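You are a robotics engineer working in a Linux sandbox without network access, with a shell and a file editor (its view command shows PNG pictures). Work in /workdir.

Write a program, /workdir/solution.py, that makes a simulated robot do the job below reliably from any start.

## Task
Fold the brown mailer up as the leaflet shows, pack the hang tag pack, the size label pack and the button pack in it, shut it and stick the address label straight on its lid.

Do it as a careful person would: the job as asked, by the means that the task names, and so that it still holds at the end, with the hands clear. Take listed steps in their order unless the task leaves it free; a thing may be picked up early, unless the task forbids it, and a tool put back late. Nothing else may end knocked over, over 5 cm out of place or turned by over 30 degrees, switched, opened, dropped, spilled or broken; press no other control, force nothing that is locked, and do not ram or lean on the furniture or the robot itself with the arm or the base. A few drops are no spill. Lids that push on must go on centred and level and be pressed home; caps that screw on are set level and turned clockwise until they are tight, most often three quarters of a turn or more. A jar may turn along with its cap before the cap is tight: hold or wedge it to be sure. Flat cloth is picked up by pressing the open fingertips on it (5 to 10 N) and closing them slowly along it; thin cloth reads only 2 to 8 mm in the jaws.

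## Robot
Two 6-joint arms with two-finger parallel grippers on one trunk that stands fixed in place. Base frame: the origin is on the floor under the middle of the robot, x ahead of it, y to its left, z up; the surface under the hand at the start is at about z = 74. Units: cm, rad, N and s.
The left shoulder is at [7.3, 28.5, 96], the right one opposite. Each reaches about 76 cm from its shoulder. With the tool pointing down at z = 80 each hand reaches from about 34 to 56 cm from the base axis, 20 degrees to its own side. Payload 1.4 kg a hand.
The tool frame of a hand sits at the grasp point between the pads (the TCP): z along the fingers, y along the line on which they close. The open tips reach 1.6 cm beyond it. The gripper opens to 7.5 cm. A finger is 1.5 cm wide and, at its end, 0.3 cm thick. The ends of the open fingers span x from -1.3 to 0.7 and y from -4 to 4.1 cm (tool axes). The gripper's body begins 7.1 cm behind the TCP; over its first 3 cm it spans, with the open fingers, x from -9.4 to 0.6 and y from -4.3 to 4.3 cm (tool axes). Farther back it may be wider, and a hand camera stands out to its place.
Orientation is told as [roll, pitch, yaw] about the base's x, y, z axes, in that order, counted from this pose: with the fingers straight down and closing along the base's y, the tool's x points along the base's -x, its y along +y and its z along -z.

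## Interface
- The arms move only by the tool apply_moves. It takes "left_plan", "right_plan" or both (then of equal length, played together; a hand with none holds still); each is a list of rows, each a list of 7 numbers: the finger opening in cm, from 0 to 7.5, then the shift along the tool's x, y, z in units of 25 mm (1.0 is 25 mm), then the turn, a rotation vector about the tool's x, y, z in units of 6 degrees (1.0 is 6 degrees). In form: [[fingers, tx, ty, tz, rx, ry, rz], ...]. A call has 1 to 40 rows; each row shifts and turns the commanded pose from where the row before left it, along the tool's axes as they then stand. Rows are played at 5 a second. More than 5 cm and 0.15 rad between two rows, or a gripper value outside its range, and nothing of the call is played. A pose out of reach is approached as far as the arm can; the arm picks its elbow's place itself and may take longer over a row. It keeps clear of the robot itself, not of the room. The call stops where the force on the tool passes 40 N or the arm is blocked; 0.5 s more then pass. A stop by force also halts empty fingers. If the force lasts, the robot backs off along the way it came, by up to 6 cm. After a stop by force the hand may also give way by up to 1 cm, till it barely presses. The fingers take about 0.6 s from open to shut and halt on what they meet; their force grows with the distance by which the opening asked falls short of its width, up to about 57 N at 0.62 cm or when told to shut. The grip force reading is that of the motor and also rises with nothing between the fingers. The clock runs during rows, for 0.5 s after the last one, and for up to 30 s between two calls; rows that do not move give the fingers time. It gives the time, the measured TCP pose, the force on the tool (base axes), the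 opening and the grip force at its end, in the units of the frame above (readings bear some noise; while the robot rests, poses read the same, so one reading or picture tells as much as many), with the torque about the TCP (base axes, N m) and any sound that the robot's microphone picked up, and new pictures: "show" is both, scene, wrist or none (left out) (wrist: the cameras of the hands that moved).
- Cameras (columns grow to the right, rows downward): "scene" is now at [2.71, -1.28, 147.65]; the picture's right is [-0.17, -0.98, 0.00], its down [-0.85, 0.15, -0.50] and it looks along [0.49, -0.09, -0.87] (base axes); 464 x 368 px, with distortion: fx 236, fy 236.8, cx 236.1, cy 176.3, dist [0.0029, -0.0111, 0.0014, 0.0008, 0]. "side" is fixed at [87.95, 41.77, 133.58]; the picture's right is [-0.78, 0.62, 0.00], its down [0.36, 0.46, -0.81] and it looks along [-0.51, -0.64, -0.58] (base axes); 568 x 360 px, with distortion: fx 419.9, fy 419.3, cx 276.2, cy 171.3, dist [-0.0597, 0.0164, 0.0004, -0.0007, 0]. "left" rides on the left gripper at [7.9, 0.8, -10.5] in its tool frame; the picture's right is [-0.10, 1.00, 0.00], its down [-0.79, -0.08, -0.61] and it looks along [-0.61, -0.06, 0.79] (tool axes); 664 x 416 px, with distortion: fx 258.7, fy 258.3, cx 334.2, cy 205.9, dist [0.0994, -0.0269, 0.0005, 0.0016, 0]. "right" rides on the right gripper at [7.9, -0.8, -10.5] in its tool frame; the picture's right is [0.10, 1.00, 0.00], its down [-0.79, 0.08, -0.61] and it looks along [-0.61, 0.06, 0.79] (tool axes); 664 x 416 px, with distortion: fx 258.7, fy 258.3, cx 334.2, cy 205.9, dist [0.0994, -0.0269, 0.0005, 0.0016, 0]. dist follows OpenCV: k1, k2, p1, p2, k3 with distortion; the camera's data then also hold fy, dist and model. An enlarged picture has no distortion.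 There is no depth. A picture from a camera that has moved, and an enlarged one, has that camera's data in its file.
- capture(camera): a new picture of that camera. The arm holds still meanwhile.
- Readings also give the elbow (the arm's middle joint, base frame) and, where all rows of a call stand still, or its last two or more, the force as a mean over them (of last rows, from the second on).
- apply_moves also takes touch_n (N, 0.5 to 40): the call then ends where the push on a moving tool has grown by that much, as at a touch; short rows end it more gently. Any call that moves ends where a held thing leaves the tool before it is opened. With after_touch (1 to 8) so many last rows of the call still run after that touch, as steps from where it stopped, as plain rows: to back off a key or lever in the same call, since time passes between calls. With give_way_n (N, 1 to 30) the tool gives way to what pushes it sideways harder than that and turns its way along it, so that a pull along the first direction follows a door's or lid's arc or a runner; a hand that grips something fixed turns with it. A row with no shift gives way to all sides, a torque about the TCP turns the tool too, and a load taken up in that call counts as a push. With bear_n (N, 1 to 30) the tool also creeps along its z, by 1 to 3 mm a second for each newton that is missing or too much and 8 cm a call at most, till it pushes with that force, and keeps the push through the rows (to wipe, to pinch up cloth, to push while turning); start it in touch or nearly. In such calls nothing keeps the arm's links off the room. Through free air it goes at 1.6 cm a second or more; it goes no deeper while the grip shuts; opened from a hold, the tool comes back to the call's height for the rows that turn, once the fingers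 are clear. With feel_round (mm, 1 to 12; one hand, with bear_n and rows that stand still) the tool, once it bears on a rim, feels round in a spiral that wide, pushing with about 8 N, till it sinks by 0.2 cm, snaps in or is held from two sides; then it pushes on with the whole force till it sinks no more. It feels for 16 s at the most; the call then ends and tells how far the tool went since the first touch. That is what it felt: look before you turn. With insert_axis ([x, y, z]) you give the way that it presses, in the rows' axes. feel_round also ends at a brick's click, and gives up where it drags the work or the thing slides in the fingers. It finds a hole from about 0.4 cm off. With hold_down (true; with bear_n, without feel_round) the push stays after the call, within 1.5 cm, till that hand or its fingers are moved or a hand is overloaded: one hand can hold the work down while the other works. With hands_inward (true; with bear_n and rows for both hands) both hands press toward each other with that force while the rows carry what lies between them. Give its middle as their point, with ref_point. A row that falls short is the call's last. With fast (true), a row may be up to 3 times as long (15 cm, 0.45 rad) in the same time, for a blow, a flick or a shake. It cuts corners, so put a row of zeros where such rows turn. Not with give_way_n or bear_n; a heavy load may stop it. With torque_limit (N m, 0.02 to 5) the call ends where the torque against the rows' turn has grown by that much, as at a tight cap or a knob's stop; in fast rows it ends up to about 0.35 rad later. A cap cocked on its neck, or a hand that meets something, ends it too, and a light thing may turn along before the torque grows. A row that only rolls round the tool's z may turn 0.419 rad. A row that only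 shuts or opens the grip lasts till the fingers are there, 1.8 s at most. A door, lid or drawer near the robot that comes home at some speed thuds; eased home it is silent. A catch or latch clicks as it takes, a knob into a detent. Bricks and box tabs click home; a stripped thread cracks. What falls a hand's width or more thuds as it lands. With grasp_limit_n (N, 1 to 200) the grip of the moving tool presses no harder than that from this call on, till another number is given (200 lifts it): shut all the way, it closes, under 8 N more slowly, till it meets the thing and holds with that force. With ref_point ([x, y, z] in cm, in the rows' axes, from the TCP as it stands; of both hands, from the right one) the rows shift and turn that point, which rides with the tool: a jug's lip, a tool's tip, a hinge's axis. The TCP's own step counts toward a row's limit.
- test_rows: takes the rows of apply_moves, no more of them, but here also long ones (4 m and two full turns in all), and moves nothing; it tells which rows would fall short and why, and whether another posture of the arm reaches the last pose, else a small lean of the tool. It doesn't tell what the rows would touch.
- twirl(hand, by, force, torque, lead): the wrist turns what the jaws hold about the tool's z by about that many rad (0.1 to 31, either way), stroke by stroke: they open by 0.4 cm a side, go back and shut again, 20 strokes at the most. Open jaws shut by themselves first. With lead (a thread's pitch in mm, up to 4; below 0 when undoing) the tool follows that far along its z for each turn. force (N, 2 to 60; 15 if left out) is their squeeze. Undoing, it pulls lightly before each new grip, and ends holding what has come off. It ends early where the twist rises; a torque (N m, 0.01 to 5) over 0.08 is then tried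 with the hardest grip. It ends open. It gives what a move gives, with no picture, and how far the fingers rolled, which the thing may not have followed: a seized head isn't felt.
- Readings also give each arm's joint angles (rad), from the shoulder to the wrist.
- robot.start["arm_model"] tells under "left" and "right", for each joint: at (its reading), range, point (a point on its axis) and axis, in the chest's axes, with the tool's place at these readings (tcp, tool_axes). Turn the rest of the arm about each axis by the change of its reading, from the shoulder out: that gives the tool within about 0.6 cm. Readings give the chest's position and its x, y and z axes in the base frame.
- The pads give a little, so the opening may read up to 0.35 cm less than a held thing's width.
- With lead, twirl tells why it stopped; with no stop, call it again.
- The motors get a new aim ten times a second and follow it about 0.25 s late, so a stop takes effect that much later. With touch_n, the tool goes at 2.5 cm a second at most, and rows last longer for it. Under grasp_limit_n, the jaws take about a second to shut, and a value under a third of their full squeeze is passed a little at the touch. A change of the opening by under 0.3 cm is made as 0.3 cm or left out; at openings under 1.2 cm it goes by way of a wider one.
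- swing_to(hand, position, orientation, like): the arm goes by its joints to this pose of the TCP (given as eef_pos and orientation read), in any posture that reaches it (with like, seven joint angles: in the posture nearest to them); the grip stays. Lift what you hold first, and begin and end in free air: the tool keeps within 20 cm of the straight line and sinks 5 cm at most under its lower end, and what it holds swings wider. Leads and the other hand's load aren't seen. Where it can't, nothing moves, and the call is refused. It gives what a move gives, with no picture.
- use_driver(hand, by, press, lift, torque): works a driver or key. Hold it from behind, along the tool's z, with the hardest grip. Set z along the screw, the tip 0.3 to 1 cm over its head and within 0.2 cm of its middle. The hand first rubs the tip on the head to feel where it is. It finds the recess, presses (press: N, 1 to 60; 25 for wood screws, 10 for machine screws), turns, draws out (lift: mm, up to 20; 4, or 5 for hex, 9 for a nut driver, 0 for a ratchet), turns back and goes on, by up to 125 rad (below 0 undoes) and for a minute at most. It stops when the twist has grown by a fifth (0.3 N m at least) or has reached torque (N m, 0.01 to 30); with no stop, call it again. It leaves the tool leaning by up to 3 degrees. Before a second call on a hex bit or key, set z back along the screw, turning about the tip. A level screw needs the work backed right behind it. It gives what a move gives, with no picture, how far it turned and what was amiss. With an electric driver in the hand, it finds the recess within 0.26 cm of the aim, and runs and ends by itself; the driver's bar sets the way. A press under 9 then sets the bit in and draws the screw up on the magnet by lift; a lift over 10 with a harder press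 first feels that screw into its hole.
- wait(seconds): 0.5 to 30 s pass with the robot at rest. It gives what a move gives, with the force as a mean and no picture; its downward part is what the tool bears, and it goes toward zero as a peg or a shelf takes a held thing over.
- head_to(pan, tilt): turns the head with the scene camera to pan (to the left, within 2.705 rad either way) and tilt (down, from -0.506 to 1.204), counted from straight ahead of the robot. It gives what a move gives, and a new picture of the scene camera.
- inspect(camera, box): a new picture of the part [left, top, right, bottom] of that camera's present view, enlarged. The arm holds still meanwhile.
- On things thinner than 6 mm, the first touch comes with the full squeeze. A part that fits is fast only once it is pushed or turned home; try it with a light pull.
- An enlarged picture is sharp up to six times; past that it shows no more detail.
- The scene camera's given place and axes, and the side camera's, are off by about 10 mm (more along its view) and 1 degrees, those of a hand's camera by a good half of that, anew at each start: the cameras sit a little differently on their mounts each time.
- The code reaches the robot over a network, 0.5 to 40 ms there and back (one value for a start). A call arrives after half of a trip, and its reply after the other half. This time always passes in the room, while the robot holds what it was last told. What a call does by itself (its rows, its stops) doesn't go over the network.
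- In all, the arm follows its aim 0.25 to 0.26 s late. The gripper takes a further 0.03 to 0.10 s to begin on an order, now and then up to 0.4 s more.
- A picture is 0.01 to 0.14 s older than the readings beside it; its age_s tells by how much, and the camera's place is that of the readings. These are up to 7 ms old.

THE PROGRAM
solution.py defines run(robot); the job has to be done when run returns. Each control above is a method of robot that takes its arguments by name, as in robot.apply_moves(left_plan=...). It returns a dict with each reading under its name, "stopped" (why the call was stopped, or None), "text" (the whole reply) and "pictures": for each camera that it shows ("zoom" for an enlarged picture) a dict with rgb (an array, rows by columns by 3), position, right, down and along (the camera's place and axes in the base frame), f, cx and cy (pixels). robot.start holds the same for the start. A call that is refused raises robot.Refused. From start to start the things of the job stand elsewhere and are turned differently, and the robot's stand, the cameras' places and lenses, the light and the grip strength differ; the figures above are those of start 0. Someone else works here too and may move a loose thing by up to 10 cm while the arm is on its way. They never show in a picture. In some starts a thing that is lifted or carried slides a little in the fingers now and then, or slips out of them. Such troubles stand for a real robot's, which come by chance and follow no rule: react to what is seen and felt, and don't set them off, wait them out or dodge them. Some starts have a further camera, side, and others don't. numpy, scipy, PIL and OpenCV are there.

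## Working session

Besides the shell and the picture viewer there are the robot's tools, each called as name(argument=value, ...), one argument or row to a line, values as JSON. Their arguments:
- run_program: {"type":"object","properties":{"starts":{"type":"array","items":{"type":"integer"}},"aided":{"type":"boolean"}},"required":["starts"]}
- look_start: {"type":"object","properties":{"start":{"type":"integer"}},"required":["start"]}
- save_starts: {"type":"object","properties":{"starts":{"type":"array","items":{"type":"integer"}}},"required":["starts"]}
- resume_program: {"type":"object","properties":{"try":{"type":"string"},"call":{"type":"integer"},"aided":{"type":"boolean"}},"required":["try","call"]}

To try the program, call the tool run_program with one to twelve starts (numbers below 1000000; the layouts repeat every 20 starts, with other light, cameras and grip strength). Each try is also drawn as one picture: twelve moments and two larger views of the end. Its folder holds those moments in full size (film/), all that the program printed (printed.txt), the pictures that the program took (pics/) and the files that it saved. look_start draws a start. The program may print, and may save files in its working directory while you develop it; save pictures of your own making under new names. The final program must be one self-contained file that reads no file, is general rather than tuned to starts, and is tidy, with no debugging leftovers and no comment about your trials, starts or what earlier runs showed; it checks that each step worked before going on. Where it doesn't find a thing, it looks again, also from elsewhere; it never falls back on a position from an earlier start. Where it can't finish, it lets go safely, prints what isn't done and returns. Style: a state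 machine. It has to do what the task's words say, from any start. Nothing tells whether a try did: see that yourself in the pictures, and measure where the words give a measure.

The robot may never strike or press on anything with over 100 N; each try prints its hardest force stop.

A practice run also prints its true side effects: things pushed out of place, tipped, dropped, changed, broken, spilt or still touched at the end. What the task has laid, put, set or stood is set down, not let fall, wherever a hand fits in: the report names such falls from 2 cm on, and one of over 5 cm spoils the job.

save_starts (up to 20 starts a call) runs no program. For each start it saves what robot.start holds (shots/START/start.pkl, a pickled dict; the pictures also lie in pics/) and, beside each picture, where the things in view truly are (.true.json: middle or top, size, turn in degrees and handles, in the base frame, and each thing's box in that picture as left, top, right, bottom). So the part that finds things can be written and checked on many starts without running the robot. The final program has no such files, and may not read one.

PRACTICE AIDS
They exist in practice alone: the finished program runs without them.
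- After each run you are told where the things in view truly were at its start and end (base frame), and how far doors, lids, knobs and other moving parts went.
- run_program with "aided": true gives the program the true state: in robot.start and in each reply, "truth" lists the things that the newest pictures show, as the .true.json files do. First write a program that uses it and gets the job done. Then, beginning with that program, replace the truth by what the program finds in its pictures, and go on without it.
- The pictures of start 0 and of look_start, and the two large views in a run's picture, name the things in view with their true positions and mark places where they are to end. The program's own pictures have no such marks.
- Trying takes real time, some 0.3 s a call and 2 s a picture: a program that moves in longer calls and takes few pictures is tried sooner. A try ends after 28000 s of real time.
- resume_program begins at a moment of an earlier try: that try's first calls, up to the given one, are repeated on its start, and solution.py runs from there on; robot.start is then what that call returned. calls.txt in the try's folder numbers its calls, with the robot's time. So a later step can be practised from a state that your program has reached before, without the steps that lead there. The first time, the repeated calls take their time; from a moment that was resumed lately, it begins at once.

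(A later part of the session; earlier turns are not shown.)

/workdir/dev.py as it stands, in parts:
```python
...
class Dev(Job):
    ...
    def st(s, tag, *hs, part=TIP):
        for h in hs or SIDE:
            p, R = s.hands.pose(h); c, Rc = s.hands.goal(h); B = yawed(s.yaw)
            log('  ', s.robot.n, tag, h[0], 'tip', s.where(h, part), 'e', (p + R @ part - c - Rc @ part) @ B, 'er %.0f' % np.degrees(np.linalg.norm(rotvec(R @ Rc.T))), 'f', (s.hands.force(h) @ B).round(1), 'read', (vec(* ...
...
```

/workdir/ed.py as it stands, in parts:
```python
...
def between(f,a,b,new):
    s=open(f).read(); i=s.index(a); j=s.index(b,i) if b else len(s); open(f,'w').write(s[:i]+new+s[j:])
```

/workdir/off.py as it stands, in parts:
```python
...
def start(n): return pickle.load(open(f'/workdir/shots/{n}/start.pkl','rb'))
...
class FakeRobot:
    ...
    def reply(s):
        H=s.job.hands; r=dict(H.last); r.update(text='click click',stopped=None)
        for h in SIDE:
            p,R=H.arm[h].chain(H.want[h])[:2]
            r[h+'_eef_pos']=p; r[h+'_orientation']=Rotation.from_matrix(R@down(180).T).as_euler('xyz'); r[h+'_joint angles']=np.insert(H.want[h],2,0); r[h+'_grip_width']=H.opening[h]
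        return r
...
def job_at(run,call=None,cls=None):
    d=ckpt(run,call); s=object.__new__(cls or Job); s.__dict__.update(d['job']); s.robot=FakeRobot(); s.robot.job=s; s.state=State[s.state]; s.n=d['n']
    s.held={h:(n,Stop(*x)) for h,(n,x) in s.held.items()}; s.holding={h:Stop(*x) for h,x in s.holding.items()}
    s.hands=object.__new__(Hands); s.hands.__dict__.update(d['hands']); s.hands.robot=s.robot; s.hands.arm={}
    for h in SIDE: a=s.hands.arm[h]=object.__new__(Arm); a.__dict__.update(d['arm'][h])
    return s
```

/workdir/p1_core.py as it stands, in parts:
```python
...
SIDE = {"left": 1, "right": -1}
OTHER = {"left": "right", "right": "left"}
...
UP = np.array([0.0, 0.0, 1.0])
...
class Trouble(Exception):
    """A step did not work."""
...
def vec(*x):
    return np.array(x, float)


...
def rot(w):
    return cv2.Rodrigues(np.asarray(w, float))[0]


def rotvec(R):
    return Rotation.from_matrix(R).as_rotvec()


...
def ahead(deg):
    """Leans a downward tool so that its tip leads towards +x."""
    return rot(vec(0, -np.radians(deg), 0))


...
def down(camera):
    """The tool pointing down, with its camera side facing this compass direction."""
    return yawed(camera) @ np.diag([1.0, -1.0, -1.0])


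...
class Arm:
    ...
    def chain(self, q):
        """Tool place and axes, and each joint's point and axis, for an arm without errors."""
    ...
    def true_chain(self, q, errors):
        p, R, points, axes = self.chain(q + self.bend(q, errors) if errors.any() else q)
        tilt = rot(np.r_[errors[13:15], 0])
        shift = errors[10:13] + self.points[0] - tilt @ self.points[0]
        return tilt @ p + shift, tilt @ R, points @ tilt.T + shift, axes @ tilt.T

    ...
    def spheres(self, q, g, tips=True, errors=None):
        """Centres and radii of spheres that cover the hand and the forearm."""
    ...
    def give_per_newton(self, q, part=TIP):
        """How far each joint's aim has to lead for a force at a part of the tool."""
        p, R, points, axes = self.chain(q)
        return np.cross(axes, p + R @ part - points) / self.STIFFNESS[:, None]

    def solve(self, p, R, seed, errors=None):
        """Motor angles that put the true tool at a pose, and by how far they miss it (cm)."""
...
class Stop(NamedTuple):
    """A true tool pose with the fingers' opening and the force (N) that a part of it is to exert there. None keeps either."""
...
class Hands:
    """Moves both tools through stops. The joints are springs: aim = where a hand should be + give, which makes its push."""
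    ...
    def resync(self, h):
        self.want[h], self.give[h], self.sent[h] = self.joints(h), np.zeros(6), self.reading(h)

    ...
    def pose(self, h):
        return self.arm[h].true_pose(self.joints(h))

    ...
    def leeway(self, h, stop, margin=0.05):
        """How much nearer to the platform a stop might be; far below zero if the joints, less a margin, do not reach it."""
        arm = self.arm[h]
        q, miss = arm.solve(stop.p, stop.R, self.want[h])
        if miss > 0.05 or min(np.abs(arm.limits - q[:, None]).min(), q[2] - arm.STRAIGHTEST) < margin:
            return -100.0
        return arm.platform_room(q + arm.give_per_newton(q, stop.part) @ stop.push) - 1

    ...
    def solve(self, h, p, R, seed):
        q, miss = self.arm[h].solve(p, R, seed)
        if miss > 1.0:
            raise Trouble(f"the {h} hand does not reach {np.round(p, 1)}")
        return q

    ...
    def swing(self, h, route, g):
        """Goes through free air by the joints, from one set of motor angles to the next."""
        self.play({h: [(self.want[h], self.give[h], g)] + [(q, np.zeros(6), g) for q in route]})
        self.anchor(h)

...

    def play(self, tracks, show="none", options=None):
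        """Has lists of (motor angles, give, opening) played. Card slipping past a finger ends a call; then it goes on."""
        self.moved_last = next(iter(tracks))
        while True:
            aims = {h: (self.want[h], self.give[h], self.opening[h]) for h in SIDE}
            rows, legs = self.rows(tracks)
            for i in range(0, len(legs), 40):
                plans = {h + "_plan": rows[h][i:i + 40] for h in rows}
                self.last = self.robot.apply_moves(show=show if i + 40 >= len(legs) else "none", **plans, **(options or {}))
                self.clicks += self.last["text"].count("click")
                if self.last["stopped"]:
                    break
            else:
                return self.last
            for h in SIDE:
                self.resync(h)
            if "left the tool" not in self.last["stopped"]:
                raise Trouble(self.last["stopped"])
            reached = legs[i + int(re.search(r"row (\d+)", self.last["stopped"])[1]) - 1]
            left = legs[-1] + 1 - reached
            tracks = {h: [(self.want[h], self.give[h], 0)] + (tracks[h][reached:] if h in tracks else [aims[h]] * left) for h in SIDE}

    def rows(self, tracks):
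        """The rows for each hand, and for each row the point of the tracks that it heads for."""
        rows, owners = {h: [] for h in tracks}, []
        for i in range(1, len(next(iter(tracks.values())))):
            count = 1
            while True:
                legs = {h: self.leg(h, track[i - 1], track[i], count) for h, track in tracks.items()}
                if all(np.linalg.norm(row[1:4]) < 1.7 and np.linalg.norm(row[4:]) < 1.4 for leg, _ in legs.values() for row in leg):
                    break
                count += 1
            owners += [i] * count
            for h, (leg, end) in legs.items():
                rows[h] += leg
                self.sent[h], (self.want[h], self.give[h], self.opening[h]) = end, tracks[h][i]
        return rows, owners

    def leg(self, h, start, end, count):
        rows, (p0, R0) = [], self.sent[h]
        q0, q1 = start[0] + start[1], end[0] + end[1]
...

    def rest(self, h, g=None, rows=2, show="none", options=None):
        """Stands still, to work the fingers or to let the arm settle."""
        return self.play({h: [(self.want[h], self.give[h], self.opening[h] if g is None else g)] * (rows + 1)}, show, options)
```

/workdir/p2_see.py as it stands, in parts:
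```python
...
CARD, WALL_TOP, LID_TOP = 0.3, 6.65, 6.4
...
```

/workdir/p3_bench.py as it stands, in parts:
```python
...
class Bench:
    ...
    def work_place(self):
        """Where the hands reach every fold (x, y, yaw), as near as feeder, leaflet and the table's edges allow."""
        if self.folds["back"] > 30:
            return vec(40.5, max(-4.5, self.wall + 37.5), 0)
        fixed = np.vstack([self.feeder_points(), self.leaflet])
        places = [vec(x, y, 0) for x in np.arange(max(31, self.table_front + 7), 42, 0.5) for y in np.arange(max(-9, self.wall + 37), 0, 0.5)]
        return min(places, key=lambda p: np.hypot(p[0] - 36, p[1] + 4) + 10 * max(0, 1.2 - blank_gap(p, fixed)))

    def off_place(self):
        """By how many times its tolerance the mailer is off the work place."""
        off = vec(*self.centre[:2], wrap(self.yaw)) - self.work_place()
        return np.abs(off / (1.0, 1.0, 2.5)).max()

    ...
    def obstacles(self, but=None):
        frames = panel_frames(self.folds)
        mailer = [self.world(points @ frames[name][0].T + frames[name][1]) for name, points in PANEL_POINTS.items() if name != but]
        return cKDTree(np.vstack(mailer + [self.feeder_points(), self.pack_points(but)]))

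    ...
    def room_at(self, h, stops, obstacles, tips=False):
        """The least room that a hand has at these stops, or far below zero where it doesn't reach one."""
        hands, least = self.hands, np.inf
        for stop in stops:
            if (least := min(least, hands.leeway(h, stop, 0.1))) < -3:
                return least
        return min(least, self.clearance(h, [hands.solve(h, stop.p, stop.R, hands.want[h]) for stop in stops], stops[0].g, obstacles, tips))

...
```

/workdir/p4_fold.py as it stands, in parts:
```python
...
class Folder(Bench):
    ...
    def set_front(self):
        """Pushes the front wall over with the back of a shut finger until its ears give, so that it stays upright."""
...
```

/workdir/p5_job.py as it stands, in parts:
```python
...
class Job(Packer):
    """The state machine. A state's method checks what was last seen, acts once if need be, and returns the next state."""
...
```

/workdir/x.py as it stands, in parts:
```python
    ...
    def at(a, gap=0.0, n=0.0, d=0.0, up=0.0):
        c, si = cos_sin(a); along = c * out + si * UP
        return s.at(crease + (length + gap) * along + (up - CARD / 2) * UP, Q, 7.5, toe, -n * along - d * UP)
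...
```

```bash
cd /workdir && cat > t20.py <<'E'
from off import *
s=job_at('121_start147',286); print(s.centre,s.yaw,s.wall,s.table_front,s.label,s.work_place(),s.off_place())
h='right'; out=vec(0,1,0); axis=np.cross(out,UP); obstacles=s.obstacles(but='left back ear')
for dx,dy in ((0,0),(-.7,-.9),(-1.5,-2),(-2,-3)):
  c0=s.centre.copy(); s.centre=c0+(dx,dy,0); obstacles=s.obstacles(but='left back ear'); print(s.centre)
  for f in (5,15,22,30,38):
    R=ahead(f)@down(180); row=[]
    for lean in (-4,0,15,25,30,40,50):
        g=7.5; heel=vec(0.6,-np.sign(R[:,1]@out)*g/2,1.6); st=s.at(vec(8.3,8.5-1.95,CARD),rot(axis*np.radians(lean))@R,g,heel,-13*UP)
        q,miss=s.hands.arm[h].solve(st.p,st.R,s.hands.want[h]); row.append(f"{s.room_at(h,[st],obstacles):.1f}(e{q[2]:.2f} m{miss:.1f} l{np.abs(s.hands.arm[h].limits-q[:,None]).min():.2f})")
    print(' ',f,*row)
  s.centre=c0
E
python3 t20.py
```

```text
[36.62 -2.99 74.  ] 0.3721568042886287 -44.5 23.0 (array([58.5 , 31.11, 81.63]), np.float64(-25.26929395547961)) [36. -4.  0.] 1.0100362031879286
[36.62 -2.99 74.  ]
  5 -100.0(e0.57 m3.2 l0.41) -100.0(e0.56 m2.3 l0.44) -100.0(e0.67 m0.0 l0.60) 2.4(e1.01 m0.0 l0.89) 2.2(e1.13 m0.0 l0.99) 1.6(e1.32 m0.0 l0.98) 1.0(e1.46 m0.0 l0.82)
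  15 -100.0(e0.08 m0.9 l0.04) -100.0(e0.42 m0.0 l0.38) 3.2(e1.09 m0.0 l0.95) 2.8(e1.33 m0.0 l1.10) 2.5(e1.42 m0.0 l1.14) 2.0(e1.58 m0.0 l1.11) 1.3(e1.71 m0.0 l0.96)
  22 -100.0(e0.66 m0.0 l0.59) 3.8(e0.85 m0.0 l0.74) 3.4(e1.29 m0.0 l1.10) 3.0(e1.49 m0.0 l1.18) 2.7(e1.58 m0.0 l1.20) 2.2(e1.73 m0.0 l1.22) 1.4(e1.84 m0.0 l1.08)
  30 3.1(e0.98 m0.0 l0.87) 3.8(e1.11 m0.0 l0.98) 3.6(e1.47 m0.0 l1.17) 3.2(e1.65 m0.0 l1.23) 2.9(e1.73 m0.0 l1.25) 2.3(e1.87 m0.0 l1.15) 1.5(e1.97 m0.0 l0.90)
  38 2.7(e1.20 m0.0 l1.01) 3.2(e1.30 m0.0 l1.06) 3.7(e1.61 m0.0 l1.21) 3.2(e1.78 m0.0 l1.26) 3.0(e1.85 m0.0 l1.20) 2.3(e1.97 m0.0 l0.97) 1.3(e2.07 m0.0 l0.73)
[35.92 -3.89 74.  ]
  5 -100.0(e0.54 m2.4 l0.38) -100.0(e0.43 m1.7 l0.34) 2.8(e0.83 m0.0 l0.68) 2.4(e1.11 m0.0 l0.93) 2.2(e1.22 m0.0 l1.04) 1.6(e1.39 m0.0 l0.97) 1.0(e1.53 m0.0 l0.81)
  15 -100.0(e0.36 m0.0 l0.33) -100.0(e0.68 m0.0 l0.56) 3.2(e1.19 m0.0 l0.99) 2.8(e1.41 m0.0 l1.14) 2.5(e1.50 m0.0 l1.17) 2.0(e1.65 m0.0 l1.11) 1.3(e1.77 m0.0 l0.96)
  22 3.5(e0.83 m0.0 l0.68) 3.8(e0.98 m0.0 l0.80) 3.4(e1.37 m0.0 l1.14) 3.0(e1.57 m0.0 l1.21) 2.7(e1.65 m0.0 l1.24) 2.2(e1.79 m0.0 l1.22) 1.4(e1.90 m0.0 l1.07)
  30 3.1(e1.10 m0.0 l0.92) 3.8(e1.21 m0.0 l1.03) 3.6(e1.54 m0.0 l1.20) 3.2(e1.72 m0.0 l1.27) 2.9(e1.79 m0.0 l1.26) 2.3(e1.92 m0.0 l1.12) 1.5(e2.02 m0.0 l0.87)
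  38 2.7(e1.29 m0.0 l1.02) 3.2(e1.39 m0.0 l1.07) 3.7(e1.68 m0.0 l1.24) 3.2(e1.84 m0.0 l1.22) 3.0(e1.91 m0.0 l1.15) 2.3(e2.03 m0.0 l0.94) 1.3(e2.12 m0.0 l0.70)
[35.12 -4.99 74.  ]
  5 -100.0(e0.43 m1.6 l0.29) -100.0(e0.18 m0.4 l0.14) 2.8(e0.98 m0.0 l0.75) 2.4(e1.22 m0.0 l0.99) 2.2(e1.32 m0.0 l1.09) 1.6(e1.48 m0.0 l0.97) 1.0(e1.60 m0.0 l0.81)
  15 -100.0(e0.70 m0.0 l0.53) 3.6(e0.87 m0.0 l0.66) 3.2(e1.29 m0.0 l1.05) 2.8(e1.49 m0.0 l1.19) 2.5(e1.58 m0.0 l1.21) 2.0(e1.72 m0.0 l1.10) 1.3(e1.83 m0.0 l0.95)
  22 3.5(e0.98 m0.0 l0.76) 3.8(e1.11 m0.0 l0.87) 3.4(e1.46 m0.0 l1.18) 3.0(e1.65 m0.0 l1.25) 2.7(e1.72 m0.0 l1.27) 2.2(e1.86 m0.0 l1.20) 1.4(e1.96 m0.0 l1.04)
  30 3.1(e1.21 m0.0 l0.98) 3.8(e1.31 m0.0 l1.08) 3.6(e1.62 m0.0 l1.25) 3.2(e1.79 m0.0 l1.26) 2.9(e1.86 m0.0 l1.19) 2.3(e1.99 m0.0 l1.06) 1.5(e2.09 m0.0 l0.84)
  38 2.7(e1.39 m0.0 l1.02) 3.2(e1.48 m0.0 l1.07) 3.7(e1.76 m0.0 l1.26) 3.2(e1.91 m0.0 l1.14) 3.0(e1.98 m0.0 l1.08) 2.3(e2.09 m0.0 l0.90) 1.3(e2.18 m0.0 l0.66)
[34.62 -5.99 74.  ]
  5 -100.0(e0.13 m0.6 l0.09) -100.0(e0.48 m0.0 l0.34) 2.8(e1.08 m0.0 l0.80) 2.4(e1.30 m0.0 l1.02) 2.2(e1.38 m0.0 l1.12) 1.6(e1.53 m0.0 l0.96) 1.0(e1.65 m0.0 l0.80)
  15 3.7(e0.85 m0.0 l0.61) 3.6(e0.99 m0.0 l0.72) 3.2(e1.37 m0.0 l1.08) 2.8(e1.56 m0.0 l1.22) 2.5(e1.64 m0.0 l1.24) 2.0(e1.77 m0.0 l1.09) 1.3(e1.88 m0.0 l0.94)
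  22 3.5(e1.09 m0.0 l0.81) 3.8(e1.20 m0.0 l0.92) 3.4(e1.53 m0.0 l1.22) 3.0(e1.70 m0.0 l1.28) 2.7(e1.78 m0.0 l1.27) 2.2(e1.91 m0.0 l1.15) 1.4(e2.01 m0.0 l1.02)
  30 3.1(e1.30 m0.0 l1.03) 3.8(e1.39 m0.0 l1.12) 3.6(e1.69 m0.0 l1.28) 3.2(e1.85 m0.0 l1.21) 2.9(e1.92 m0.0 l1.14) 2.3(e2.04 m0.0 l1.02) 1.5(e2.13 m0.0 l0.81)
  38 2.7(e1.47 m0.0 l1.02) 3.2(e1.55 m0.0 l1.07) 3.7(e1.82 m0.0 l1.24) 3.2(e1.97 m0.0 l1.09) 3.0(e2.03 m0.0 l1.02) 2.3(e2.14 m0.0 l0.87) 1.3(e2.23 m0.0 l0.63)
```

```bash
cd /workdir && n=$(grep -m1 "set_front" runs/121_start136/log.txt | cut -d' ' -f2); sed -n "$((n)),$((n+13))p" runs/121_start136/calls.txt | tr '\n' ';'; echo; ls runs/121_start137 | head -30; cat > t21.py <<'E'
from off import *
class R2(FakeRobot):
    def apply_moves(s,**k):
        print('   call',{h:len(v) for h,v in k.items() if h.endswith('_plan')}); return s.reply()
class J(Job):
    def move(s,h,stops,**how):
        L=stops if isinstance(stops,list) else [stops]; H=s.hands; o=OTHER[h]; oc,orad=H.arm[o].spheres(H.want[o]+H.give[o],H.opening[o],errors=0*H.arm[o].errors); out=[]
        for st in L:
            q=H.arm[h].solve(st.p,st.R,H.want[h])[0]; q=q+H.arm[h].give_per_newton(q,st.part)@st.push; c,r=H.arm[h].spheres(q,st.g or 0,errors=0*H.arm[h].errors)
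            out.append('%.1f/%.1f'%(H.leeway(h,st),(np.linalg.norm(c[:,None]-oc,axis=2)-orad-r[:,None]).min()))
        print(h,*out); return Job.move(s,h,stops,**how)
for run,call in (('121_start137',467),('121_start136',int(sys.argv[1]))):
    s=job_at(run,call,J); s.robot=s.hands.robot=R2(); s.robot.job=s; print(run,s.centre,s.yaw,s.folds['front'],[np.degrees(s.hands.arm[h].errors[:6]).round(1) for h in SIDE],[s.hands.arm[h].errors[10:13] for h in SIDE]); s.set_front()
E
python3 t21.py $n
```

```text
374 534.5 s apply_moves;375 536.9 s apply_moves;376 537.7 s swing_to;377 540.4 s apply_moves;378 542.1 s apply_moves;379 542.9 s swing_to;380 546.4 s apply_moves;381 547.7 s apply_moves;382 549.5 s apply_moves;383 552.0 s apply_moves;384 554.1 s apply_moves;385 555.9 s apply_moves;386 556.7 s swing_to;387 558.5 s apply_moves;
calls.txt
ck.txt
d0144_look.pkl
d0160_look.pkl
d0173_look.pkl
d0186_look.pkl
d0199_look.pkl
d0212_look.pkl
d0225_look.pkl
d0238_look.pkl
d0251_look.pkl
d0264_look.pkl
d0277_look.pkl
d0289_look.pkl
d0302_look.pkl
d0315_look.pkl
d0327_look.pkl
d0339_look.pkl
d0351_look.pkl
d0364_look.pkl
d0377_look.pkl
d0390_look.pkl
d0403_look.pkl
d0416_look.pkl
d0429_look.pkl
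d0442_look.pkl
d0455_look.pkl
d0467_look.pkl
d0485_look.pkl
d0503_look.pkl
121_start137 [35.21 -4.65 74.  ] -1.9619414071623915 59.91589879608231 [array([-2.1,  0.2,  0.3,  1.5,  0.7,  4.4]), array([ 1.5,  0.1, -0.8,  1.3, -1.2, -1.3])] [array([ 1.45, -1.4 ,  0.5 ]), array([ 2.73, -1.26,  0.02])]
   call {'left_plan': 7}
left 9.6/21.3 9.6/21.5 9.6/21.6 9.6/21.7 9.6/21.8 9.5/22.3 9.0/23.1 7.2/24.6
   call {'left_plan': 11}
   call {'right_plan': 6}
right -2.5/7.3 -1.7/6.7 -1.0/6.2 1.3/5.5 1.9/5.5 2.3/5.4 2.1/5.3 1.4/5.1 1.5/4.9 1.9/4.6 2.1/4.2 1.9/4.0 1.8/3.8
   call {'right_plan': 15}
right 1.4/3.4 1.3/3.3 1.1/3.2 0.9/3.0
   call {'right_plan': 4}
right 0.7/2.9 0.5/2.8 0.4/2.7 0.4/2.7 0.4/2.7 0.4/2.7
   call {'right_plan': 6}
right 1.1/3.2 1.8/3.8 1.5/4.9 1.9/5.5 0.8/5.7 0.0/5.8 0.4/6.4
   call {'right_plan': 10}
left 9.6/6.4 10.0/5.5
   call {'left_plan': 8}
121_start136 [37.01 -4.   74.  ] 2.0175860011797777 63.93081881932263 [array([ 0.6,  0.7, -1. ,  1.4,  0.8, -1.1]), array([-0.8,  0.4, -0.2,  1.9, -0.6, -3.3])] [array([ 1.44, -0.34,  0.04]), array([1.66, 0.25, 0.17])]
   call {'left_plan': 7}
left 11.0/23.6 11.0/23.7 11.0/23.9 11.0/24.0 11.0/24.1 10.8/24.5 10.3/25.1 7.8/26.2
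   call {'left_plan': 11}
   call {'right_plan': 6}
right -0.3/8.1 0.5/7.7 1.3/7.3 3.3/6.9 3.9/6.6 3.9/6.4 3.7/6.3 3.8/6.0 2.9/5.9 2.6/5.7 2.3/5.3 2.1/5.1 2.0/4.9
   call {'right_plan': 15}
right 2.3/4.6 2.3/4.5 2.4/4.4 2.5/4.2
   call {'right_plan': 4}
right 2.6/4.2 2.7/4.1 2.7/4.0 2.7/4.0 2.7/4.0 2.7/4.0
   call {'right_plan': 6}
right 2.5/4.4 2.0/4.9 2.8/5.8 3.3/6.5 2.7/7.1 1.9/7.1 2.6/7.3
   call {'right_plan': 10}
left 11.0/7.3 11.3/6.6
   call {'left_plan': 8}
```

```bash
cd /workdir && cat p1_core.py > solution.py && cat >> solution.py <<'E'
def run(robot):
    H = Hands(robot); h = 'right'
    H.move(right=Stop(vec(28, -8, 84), ahead(20) @ down(270), 0)); print(H.last['time_s'], H.pose(h)[0].round(1))
    for xs in ((26, 24, 22, 20, 18, 20, 22, 24, 26, 28), (28, 29, 30)):
        t = H.last['time_s']; S = [Stop(vec(x, -8, 80), ahead(20) @ down(270), 0) for x in xs]; print([round(H.leeway(h, s), 1) for s in S])
        r = H.move(right=S); print(r['time_s'] - t, r['stopped'], H.pose(h)[0].round(1), [k for k in r if 'left' not in k and 'right' not in k]); print(r['text'][:700])
E
```

```text
(no output)
```

run_program(
  starts=[0],
)

```text
start 0: the program ran to its end; ended at 4 s after 3 calls; force stops 0; side effects: none; picture: runs/125_start0/film.png
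truly, at the start (base frame, cm): brown mailer middle [36.6, -10.0, 74.1], turned -100.0 degrees; hang tag pack middle [48.3, -44.8, 74.8], turned -17.0 degrees; brown mailer inside top [37.0, -10.1, 74.3], turned -100.0 degrees; size label pack middle [51.9, -33.3, 74.8], turned 96.0 degrees; button pack middle [41.6, -34.4, 74.8], turned -129.0 degrees; address label middle [55.2, 16.0, 81.5], turned -66.0 degrees; brown mailer left front ear middle [30.0, 2.4, 74.1], turned to -0.0 degrees (shut 90.0, open 0.0); brown mailer front wall middle [28.0, -8.4, 74.1], turned to 0.0 degrees (shut 90.0, open 0.0); brown mailer left outer wall middle [38.8, 1.8, 74.1], turned to -0.0 degrees (shut 90.0, open 0.0); brown mailer left wall top middle [39.4, 5.2, 74.1], turned to 0.0 degrees (shut 90.0, open 0.0); brown mailer right inner wall middle [33.2, -28.6, 74.1], turned to 0.0 degrees (shut 90.0, open 0.0); brown mailer right wall top middle [33.8, -25.2, 74.1], turned to 0.0 degrees (shut 90.0, open 0.0); brown mailer left inner wall middle [40.0, 8.6, 74.1], turned to 0.0 degrees (shut 90.0, open 0.0); brown mailer right outer wall middle [34.4, -21.8, 74.1], turned to -0.0 degrees (shut 90.0, open 0.0); brown mailer right front ear middle [26.1, -19.3, 74.1], turned to -0.0 degrees (shut 90.0, open 0.0); brown mailer left back ear middle [47.1, -0.7, 74.1], turned to 0.0 degrees (shut 90.0, open 0.0)
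truly, at the end (base frame, cm): brown mailer middle [36.6, -10.0, 74.1], turned -100.0 degrees; hang tag pack middle [48.3, -44.8, 74.8], turned -17.0 degrees; brown mailer inside top [37.0, -10.1, 74.3], turned -100.0 degrees; size label pack middle [51.9, -33.3, 74.8], turned 96.0 degrees; button pack middle [41.6, -34.4, 74.8], turned -129.0 degrees; address label middle [55.2, 16.0, 81.5], turned -66.0 degrees; brown mailer right outer wall middle [34.4, -21.8, 74.1], turned to -0.0 degrees (shut 90.0, open 0.0); brown mailer right front ear middle [26.1, -19.3, 74.1], turned to -0.0 degrees (shut 90.0, open 0.0); brown mailer right wall top middle [33.8, -25.2, 74.1], turned to 0.0 degrees (shut 90.0, open 0.0); brown mailer right inner wall middle [33.2, -28.6, 74.1], turned to 0.0 degrees (shut 90.0, open 0.0); brown mailer left front ear middle [30.0, 2.4, 74.1], turned to -0.0 degrees (shut 90.0, open 0.0); brown mailer front wall middle [28.0, -8.4, 74.1], turned to 0.0 degrees (shut 90.0, open 0.0); brown mailer right back ear middle [43.1, -22.4, 74.1], turned to 0.0 degrees (shut 90.0, open 0.0); brown mailer left outer wall middle [38.8, 1.8, 74.1], turned to -0.0 degrees (shut 90.0, open 0.0); brown mailer left wall top middle [39.4, 5.2, 74.1], turned to 0.0 degrees (shut 90.0, open 0.0); brown mailer back wall middle [45.3, -11.6, 74.1], turned to -0.0 degrees (shut 90.0, open 0.0)
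truly, parts that move: brown mailer left front ear turns from 90 (shut) to 0 (open) degrees: -0 at the start, -0 to -0 on the way, -0 at the end; brown mailer front wall turns from 90 (shut) to 0 (open) degrees: 0 at the start, 0 to 0 on the way, 0 at the end; brown mailer left outer wall turns from 90 (shut) to 0 (open) degrees: -0 at the start, -0 to -0 on the way, -0 at the end; brown mailer left wall top turns from 90 (shut) to 0 (open) degrees: 0 at the start, 0 to 0 on the way, 0 at the end; brown mailer right inner wall turns from 90 (shut) to 0 (open) degrees: 0 at the start, 0 to 0 on the way, 0 at the end; brown mailer right wall top turns from 90 (shut) to 0 (open) degrees: 0 at the start, 0 to 0 on the way, 0 at the end; brown mailer left inner wall turns from 90 (shut) to 0 (open) degrees: 0 at the start, 0 to 0 on the way, 0 at the end; brown mailer right outer wall turns from 90 (shut) to 0 (open) degrees: -0 at the start, -0 to -0 on the way, -0 at the end
1.8 [ 28.9 -19.4  93.7]
[np.float64(1.0), np.float64(-1.0), np.float64(-3.0), np.float64(-4.6), np.float64(-5.7), np.float64(-4.6), np.float64(-3.0), np.float64(-1.0), np.float64(1.0), np.float64(3.0)]
0.7 None [ 28.8 -19.4  93.7] ['stopped', 'text', 'time_s', 'chest position', 'chest axes', 'head pan, tilt', 'pictures']
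time_s: 2.5
left_eef_pos: [27.36, -0.22, 95.6]
left_orientation: [-0.002, -0.005, -0.003]
left_contact_force: [-0.6, 0.0, -0.2]
left_wrist_torque: [0.05, 0.0, 0.01]
left_grip_width: 7.49
left_grasp_force: 0.0
left_joint angles: [0.866, 0.489, 0.0, 1.309, 1.34, 1.574, 0.864]
left_elbow: [15.29, 18.98, 119.3]
right_eef_pos: [28.84, -19.35, 93.72]
right_orientation: [-0.129, -0.075, 0.602]
right_contact_force: [-0.8, -0.1, 0.9]
right_wrist_torque: [-0.01, 0.01, -0.01]
right_grip_width: 0.0
right_grasp_force: 43.1
right_joint angles: [0.529, 0.024, 0.0, 1.967, 1.065, 1.693, -0.073]
right_elbow: [8.32, -28.7, 122.39]
right hand out of reach, approached as far as the arm can: row 1 (row 1: the arm
[np.float64(3.0), np.float64(4.0), np.float64(4.7)]
1.2000000000000002 None [ 30.  -20.9  93.3] ['stopped', 'text', 'time_s', 'chest position', 'chest axes', 'head pan, tilt', 'pictures']
time_s: 3.7
left_eef_pos: [27.36, -0.22, 95.6]
left_orientation: [-0.002, -0.005, -0.003]
left_contact_force: [-0.2, 0.5, -1.3]
left_wrist_torque: [0.01, 0.03, 0.0]
left_grip_width: 7.49
left_grasp_force: 0.0
left_joint angles: [0.866, 0.489, 0.0, 1.309, 1.34, 1.574, 0.864]
left_elbow: [15.29, 18.98, 119.3]
right_eef_pos: [29.99, -20.88, 93.28]
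right_orientation: [-0.134, -0.073, 0.606]
right_contact_force: [-0.6, 0.8, 0.1]
right_wrist_torque: [-0.01, 0.01, 0.03]
right_grip_width: 0.0
right_grasp_force: 43.8
right_joint angles: [0.468, 0.037, 0.0, 1.972, 1.04, 1.695, -0.14]
right_elbow: [8.69, -28.7, 122.41]
right joints allow a turn about the tool's z of: [2.269, -0.349]
chest position: [-0
```

```bash
cd /workdir && cat runs/125_start0/printed.txt | cut -c1-400
```

```text
1.8 [ 28.9 -19.4  93.7]
[np.float64(1.0), np.float64(-1.0), np.float64(-3.0), np.float64(-4.6), np.float64(-5.7), np.float64(-4.6), np.float64(-3.0), np.float64(-1.0), np.float64(1.0), np.float64(3.0)]
0.7 None [ 28.8 -19.4  93.7] ['stopped', 'text', 'time_s', 'chest position', 'chest axes', 'head pan, tilt', 'pictures']
time_s: 2.5
left_eef_pos: [27.36, -0.22, 95.6]
left_orientation: [-0.002, -0.005, -0.003]
left_contact_force: [-0.6, 0.0, -0.2]
left_wrist_torque: [0.05, 0.0, 0.01]
left_grip_width: 7.49
left_grasp_force: 0.0
left_joint angles: [0.866, 0.489, 0.0, 1.309, 1.34, 1.574, 0.864]
left_elbow: [15.29, 18.98, 119.3]
right_eef_pos: [28.84, -19.35, 93.72]
right_orientation: [-0.129, -0.075, 0.602]
right_contact_force: [-0.8, -0.1, 0.9]
right_wrist_torque: [-0.01, 0.01, -0.01]
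right_grip_width: 0.0
right_grasp_force: 43.1
right_joint angles: [0.529, 0.024, 0.0, 1.967, 1.065, 1.693, -0.073]
right_elbow: [8.32, -28.7, 122.39]
right hand out of reach, approached as far as the arm can: row 1 (row 1: the arm
[np.float64(3.0), np.float64(4.0), np.float64(4.7)]
1.2000000000000002 None [ 30.  -20.9  93.3] ['stopped', 'text', 'time_s', 'chest position', 'chest axes', 'head pan, tilt', 'pictures']
time_s: 3.7
left_eef_pos: [27.36, -0.22, 95.6]
left_orientation: [-0.002, -0.005, -0.003]
left_contact_force: [-0.2, 0.5, -1.3]
left_wrist_torque: [0.01, 0.03, 0.0]
left_grip_width: 7.49
left_grasp_force: 0.0
left_joint angles: [0.866, 0.489, 0.0, 1.309, 1.34, 1.574, 0.864]
left_elbow: [15.29, 18.98, 119.3]
right_eef_pos: [29.99, -20.88, 93.28]
right_orientation: [-0.134, -0.073, 0.606]
right_contact_force: [-0.6, 0.8, 0.1]
right_wrist_torque: [-0.01, 0.01, 0.03]
right_grip_width: 0.0
right_grasp_force: 43.8
right_joint angles: [0.468, 0.037, 0.0, 1.972, 1.04, 1.695, -0.14]
right_elbow: [8.69, -28.7, 122.41]
right joints allow a turn about the tool's z of: [2.269, -0.349]
chest position: [-0
```

```bash
cd /workdir && cat p1_core.py > solution.py && cat >> solution.py <<'E'
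def run(robot):
    H = Hands(robot); h = 'right'; R = ahead(20) @ down(270); out = open('log.txt', 'w')
    def show(tag, r, t): out.write(f"{tag} dt={r['time_s'] - t:.1f} {r['stopped']} {H.pose(h)[0].round(1)} sent {H.sent[h][0].round(1)} {[l for l in r['text'].split(chr(10)) if not re.match('(left|right)_|time_s|chest|head|right joints', l)]}\n")
    H.swing(h, [H.solve(h, vec(33, -14, 88), R, H.want[h])], 0); show('swing', H.last, 0)
    for xs in ((30, 28, 26, 25.5, 25, 24.5, 24, 25, 26, 28), (28, 28, 28), None, (28, 26, 24, 22, 20, 22, 24, 26, 28), (28, 28), None, (28, 26, 25, 24.6, 24.6, 24.6, 26, 28), (28, 28)):
        t = H.last['time_s']
        if xs is None: H.swing(h, [H.solve(h, vec(33, -14, 84), R, H.want[h])], 0); show('swing', H.last, t); continue
        S = [Stop(vec(x, -14, 80), R, 0) for x in xs]; out.write(str([round(float(H.leeway(h, s)), 1) for s in S]) + '\n')
        show('move', H.move(right=S), t)
E
```

```text
(no output)
```

run_program(
  starts=[0],
)

```text
start 0: the program ran to its end; ended at 11 s after 12 calls; force stops 0; side effects: none; picture: runs/126_start0/film.png
truly, at the start (base frame, cm): brown mailer middle [36.6, -10.0, 74.1], turned -100.0 degrees; hang tag pack middle [48.3, -44.8, 74.8], turned -17.0 degrees; brown mailer inside top [37.0, -10.1, 74.3], turned -100.0 degrees; size label pack middle [51.9, -33.3, 74.8], turned 96.0 degrees; button pack middle [41.6, -34.4, 74.8], turned -129.0 degrees; address label middle [55.2, 16.0, 81.5], turned -66.0 degrees; brown mailer left front ear middle [30.0, 2.4, 74.1], turned to -0.0 degrees (shut 90.0, open 0.0); brown mailer front wall middle [28.0, -8.4, 74.1], turned to 0.0 degrees (shut 90.0, open 0.0); brown mailer left outer wall middle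 [38.8, 1.8, 74.1], turned to -0.0 degrees (shut 90.0, open 0.0); brown mailer left wall top middle [39.4, 5.2, 74.1], turned to 0.0 degrees (shut 90.0, open 0.0); brown mailer right inner wall middle [33.2, -28.6, 74.1], turned to 0.0 degrees (shut 90.0, open 0.0); brown mailer right wall top middle [33.8, -25.2, 74.1], turned to 0.0 degrees (shut 90.0, open 0.0); brown mailer left inner wall middle [40.0, 8.6, 74.1], turned to 0.0 degrees (shut 90.0, open 0.0); brown mailer right outer wall middle [34.4, -21.8, 74.1], turned to -0.0 degrees (shut 90.0, open 0.0); brown mailer right front ear middle [26.1, -19.3, 74.1], turned to -0.0 degrees (shut 90.0, open 0.0); brown mailer left back ear middle [47.1, -0.7, 74.1], turned to 0.0 degrees (shut 90.0, open 0.0)
truly, at the end (base frame, cm): brown mailer middle [36.6, -10.0, 74.1], turned -100.0 degrees; hang tag pack middle [48.3, -44.8, 74.8], turned -17.0 degrees; brown mailer inside top [37.0, -10.1, 74.3], turned -100.0 degrees; size label pack middle [51.9, -33.3, 74.8], turned 96.0 degrees; button pack middle [41.6, -34.4, 74.8], turned -129.0 degrees; address label middle [55.2, 16.0, 81.5], turned -66.0 degrees; brown mailer right outer wall middle [34.4, -21.8, 74.1], turned to -0.0 degrees (shut 90.0, open 0.0); brown mailer right wall top middle [33.8, -25.2, 74.1], turned to 0.0 degrees (shut 90.0, open 0.0); brown mailer right front ear middle [26.1, -19.3, 74.1], turned to -0.0 degrees (shut 90.0, open 0.0); brown mailer right inner wall middle [33.2, -28.6, 74.1], turned to 0.0 degrees (shut 90.0, open 0.0); brown mailer right back ear middle [43.1, -22.4, 74.1], turned to 0.0 degrees (shut 90.0, open 0.0); brown mailer front wall middle [28.0, -8.4, 74.1], turned to 0.0 degrees (shut 90.0, open 0.0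); brown mailer left front ear middle [30.0, 2.4, 74.1], turned to -0.0 degrees (shut 90.0, open 0.0); brown mailer back wall middle [45.3, -11.6, 74.1], turned to -0.0 degrees (shut 90.0, open 0.0); brown mailer left outer wall middle [38.8, 1.8, 74.1], turned to -0.0 degrees (shut 90.0, open 0.0); brown mailer left wall top middle [39.4, 5.2, 74.1], turned to 0.0 degrees (shut 90.0, open 0.0)
truly, parts that move: brown mailer left front ear turns from 90 (shut) to 0 (open) degrees: -0 at the start, -0 to -0 on the way, -0 at the end; brown mailer front wall turns from 90 (shut) to 0 (open) degrees: 0 at the start, 0 to 0 on the way, 0 at the end; brown mailer left outer wall turns from 90 (shut) to 0 (open) degrees: -0 at the start, -0 to -0 on the way, -0 at the end; brown mailer left wall top turns from 90 (shut) to 0 (open) degrees: 0 at the start, 0 to 0 on the way, 0 at the end; brown mailer right inner wall turns from 90 (shut) to 0 (open) degrees: 0 at the start, 0 to 0 on the way, 0 at the end; brown mailer right wall top turns from 90 (shut) to 0 (open) degrees: 0 at the start, 0 to 0 on the way, 0 at the end; brown mailer left inner wall turns from 90 (shut) to 0 (open) degrees: 0 at the start, 0 to 0 on the way, 0 at the end; brown mailer right outer wall turns from 90 (shut) to 0 (open) degrees: -0 at the start, -0 to -0 on the way, -0 at the end
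```

```bash
cd /workdir && cat runs/126_start0/log.txt | cut -c1-700
```

```text
swing dt=2.2 None [ 32.9 -19.4  91.5] sent [ 33. -14.  88.] ['right hand out of reach, approached as far as the arm can: row 8 (row 8: the arm would meet the other arm; short by 0.5 cm and 0.035 rad)']
[4.7, 3.0, 1.0, 0.5, -0.0, -0.5, -1.0, -0.0, 1.0, 3.0]
move dt=0.8 None [ 32.9 -19.4  91.5] sent [ 28. -14.  80.] ['right hand out of reach, approached as far as the arm can: row 1 (row 1: the arm would meet the other arm; short by 1.6 cm and 0.0 rad)']
[3.0, 3.0, 3.0]
move dt=1.1 None [ 32.9 -19.4  91.5] sent [ 28. -14.  80.] []
swing dt=1.0 None [ 37.4 -22.5  94.7] sent [ 33. -14.  84.] []
[3.0, 1.0, -1.0, -3.0, -4.6, -3.0, -1.0, 1.0, 3.0]
move dt=1.6 None [ 32.9 -19.4  91.4] sent [ 28. -14.  80.] ['right hand out of reach, approached as far as the arm can: row 5 (row 5: the arm would meet the other arm; short by 2.0 cm and 0.0 rad)']
[3.0, 3.0]
move dt=0.9 None [ 32.9 -19.4  91.4] sent [ 28. -14.  80.] []
swing dt=1.0 None [ 37.2 -22.5  94.7] sent [ 33. -14.  84.] []
[3.0, 1.0, -0.0, -0.4, -0.4, -0.4, 1.0, 3.0]
move dt=1.5 None [ 32.8 -19.5  91.4] sent [ 28. -14.  80.] ['right hand out of reach, approached as far as the arm can: row 5 (row 5: the arm would meet the other arm; short by 2.0 cm and 0.0 rad)']
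[3.0, 3.0]
move dt=1.0 None [ 32.8 -19.5  91.3] sent [ 28. -14.  80.] []
```

```bash
cd /workdir
cat > t22.py <<'E'
from off import *
for n in (131,133,134,135,136,137,138,139,140,141,142,147):
    s=job_at(f'121_start{n}',200); o=[]
    for h in SIDE:
        a=s.hands.arm[h]; R=ahead(15)@down(180); q=a.solve(vec(36,-4+6*SIDE[h],76),R,s.hands.want[h])[0]
        t,m=a.true_chain(q,a.errors),a.chain(q); o+=[h[0],'tcp',(t[0]-m[0]).round(1),'wrist',(t[2][3]-m[2][3]).round(1)]
    print(n,'gauge',(s.gauge[1]-s.gauge[0])[:2].round(1),'%.1f'%s.gauge[2],*o)
E
python3 t22.py
```

```text
131 gauge [-0.8 -0.1] 0.6 l tcp [-0.5  0.7 -0.2] wrist [-0.2 -0.  -0.2] r tcp [-0.6 -0.   0.1] wrist [-1.   0.1  0.1]
133 gauge [-0.1 -0.5] 0.1 l tcp [-0.2 -0.6  0.1] wrist [-0.6 -0.1  0.1] r tcp [0.  0.2 0.2] wrist [-1.2 -0.1  0.1]
134 gauge [ 0.5 -0.4] -0.2 l tcp [ 0.6  0.  -0. ] wrist [ 0.7 -0.3 -0. ] r tcp [ 0.6 -0.3 -0.2] wrist [ 0.4 -0.5 -0.2]
135 gauge [-1.2 -1.4] -1.0 l tcp [-1.5 -1.8  0.1] wrist [-2.3 -0.7  0.1] r tcp [-1.2 -1.7  0.1] wrist [-1.  -1.2  0.1]
136 gauge [ 0.5 -0.3] -0.1 l tcp [ 0.8  0.3 -0.2] wrist [ 1.1 -0.6 -0.1] r tcp [ 0.6 -1.4 -0.2] wrist [ 1.6 -0.3 -0. ]
137 gauge [ 0.8 -0.8] 2.3 l tcp [ 1.2  0.9 -0.1] wrist [2. 0. 0.] r tcp [ 1.3 -0.8 -0.2] wrist [ 2.1 -0.6 -0.1]
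138 gauge [-1.2 -0.9] -0.6 l tcp [-1.1 -0.4 -0.5] wrist [-0.5 -0.4 -0.4] r tcp [-1.4 -0.8  0.1] wrist [-1.6 -1.2  0.1]
139 gauge [1.  0.8] 0.7 l tcp [ 1.6  2.8 -0.7] wrist [ 3.1  1.2 -0.5] r tcp [1.1 1.2 0.3] wrist [0.6 0.8 0.3]
140 gauge [-0.8  1.8] -0.5 l tcp [-0.9  1.9  0.1] wrist [-0.9  2.   0.1] r tcp [-0.4  1.  -0.1] wrist [0.2 2.4 0. ]
141 gauge [-0.5 -0.2] -0.4 l tcp [-0.5  0.3 -0.1] wrist [-0.2  0.2 -0.1] r tcp [-0.3 -0.9 -0.1] wrist [ 0.7 -0.3 -0. ]
142 gauge [-0.8  0.8] -0.3 l tcp [-0.6  2.3 -0.5] wrist [ 1.   1.3 -0.3] r tcp [-1.   0.5  0. ] wrist [-0.7  0.3  0. ]
147 gauge [-1.2 -0.4] 0.1 l tcp [-1.3 -0.1 -0.1] wrist [-0.9  0.1 -0.1] r tcp [-1.  -0.8  0. ] wrist [-0.6 -0.5  0.1]
```

```bash
cd /workdir && cat ed.py && python3 - <<'E'
from ed import *
between('p1_core.py', "    def play(self, tracks", "    def rest(self, h", '''    def play(self, tracks, show="none", options=None):
        """Has lists of (motor angles, give, opening) played.

        Card slipping past a finger ends a call, and so does a row that the robot holds back; the rest is then played anew.
        """
        self.moved_last = next(iter(tracks))
        while len(tracks[self.moved_last]) > 1:
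            aims = {h: (self.want[h], self.give[h], self.opening[h]) for h in SIDE}
            rows, poses, heads_for = self.rows(tracks)
            for i in range(0, len(heads_for), 40):
                plans = {h + "_plan": rows[h][i:i + 40] for h in rows}
                self.last = self.robot.apply_moves(show=show if i + 40 >= len(heads_for) else "none", **plans, **(options or {}))
                self.clicks += self.last["text"].count("click")
                short = re.findall(r"(left|right) hand out of reach.*?row (\\d+):.*?short by ([\\d.]+) cm and ([\\d.]+) rad", self.last["text"])
                if self.last["stopped"] or short:
                    break
            else:
                break
            if self.last["stopped"]:
                for h in SIDE:
                    self.resync(h)
                if "left the tool" not in self.last["stopped"]:
                    raise Trouble(self.last["stopped"])
                point = heads_for[i + int(re.search(r"row (\\d+)", self.last["stopped"])[1]) - 1]
                tracks = {h: tracks[h][point:] if h in tracks else [aims[h]] * (heads_for[-1] + 1 - point) for h in SIDE}
            else:
                row = i + int(short[0][1]) - 1
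                missing = {h: float(cm) + 20 * float(rad) for h, _, cm, rad in short}
                for h, track in tracks.items():
                    self.cut_short(h, *poses[h][row:row + 2], missing.get(h, 0), track[heads_for[row]])
                tracks = {h: track[heads_for[row] + 1:] for h, track in tracks.items()}
            tracks = {h: [(self.want[h], self.give[h], 0)] + track for h, track in tracks.items()}
        return self.last

    def cut_short(self, h, start, end, missing, point):
        """Counts on from the aim at which the robot left a row."""
        (p, R), (q, self.give[h], self.opening[h]) = start, point
        shift, turn = end[0] - p, rotvec(R.T @ end[1])
        done = max(0, 1 - missing / (np.linalg.norm(shift) + 20 * np.linalg.norm(turn) + 1e-6))
        self.sent[h] = p + done * shift, R @ rot(done * turn)
        self.want[h] = self.arm[h].solve(*self.sent[h], q + self.give[h], 0 * self.arm[h].errors)[0] - self.give[h]

    def rows(self, tracks):
        """For each hand the rows and the aims between them, and for each row the point of the tracks that it heads for."""
        rows, poses, heads_for = {h: [] for h in tracks}, {h: [self.sent[h]] for h in tracks}, []
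        for i in range(1, len(tracks[self.moved_last])):
            for count in range(1, 200):
                legs = {h: self.leg(h, track[i - 1], track[i], count) for h, track in tracks.items()}
                if all(np.linalg.norm(row[1:4]) < 1.7 and np.linalg.norm(row[4:]) < 1.4 for leg, _ in legs.values() for row in leg):
                    break
            heads_for += [i] * count
            for h, (leg, aims) in legs.items():
                rows[h] += leg
                poses[h] += aims
                self.sent[h], (self.want[h], self.give[h], self.opening[h]) = aims[-1], tracks[h][i]
        return rows, poses, heads_for

    def leg(self, h, start, end, count):
        aims = [self.arm[h].chain(q)[:2] for q in np.linspace(start[0] + start[1], end[0] + end[1], count + 1)[1:]]
        return [np.r_[end[2], R0.T @ (p - p0) / 2.5, np.degrees(rotvec(R0.T @ R)) / 6].tolist()
                for (p0, R0), (p, R) in zip([self.sent[h]] + aims, aims)], aims

''')
E
sed -n '/def play/,/def rest/p' p1_core.py | head -5
```

```text
def sub(f,a,b,n=1):
    s=open(f).read(); assert s.count(a)>=1,(f,a); open(f,'w').write(s.replace(a,b) if n==0 else s.replace(a,b,n))
def between(f,a,b,new):
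    s=open(f).read(); i=s.index(a); j=s.index(b,i) if b else len(s); open(f,'w').write(s[:i]+new+s[j:])
    def play(self, tracks, show="none", options=None):
        """Has lists of (motor angles, give, opening) played.

        Card slipping past a finger ends a call, and so does a row that the robot holds back; the rest is then played anew.
        """
```

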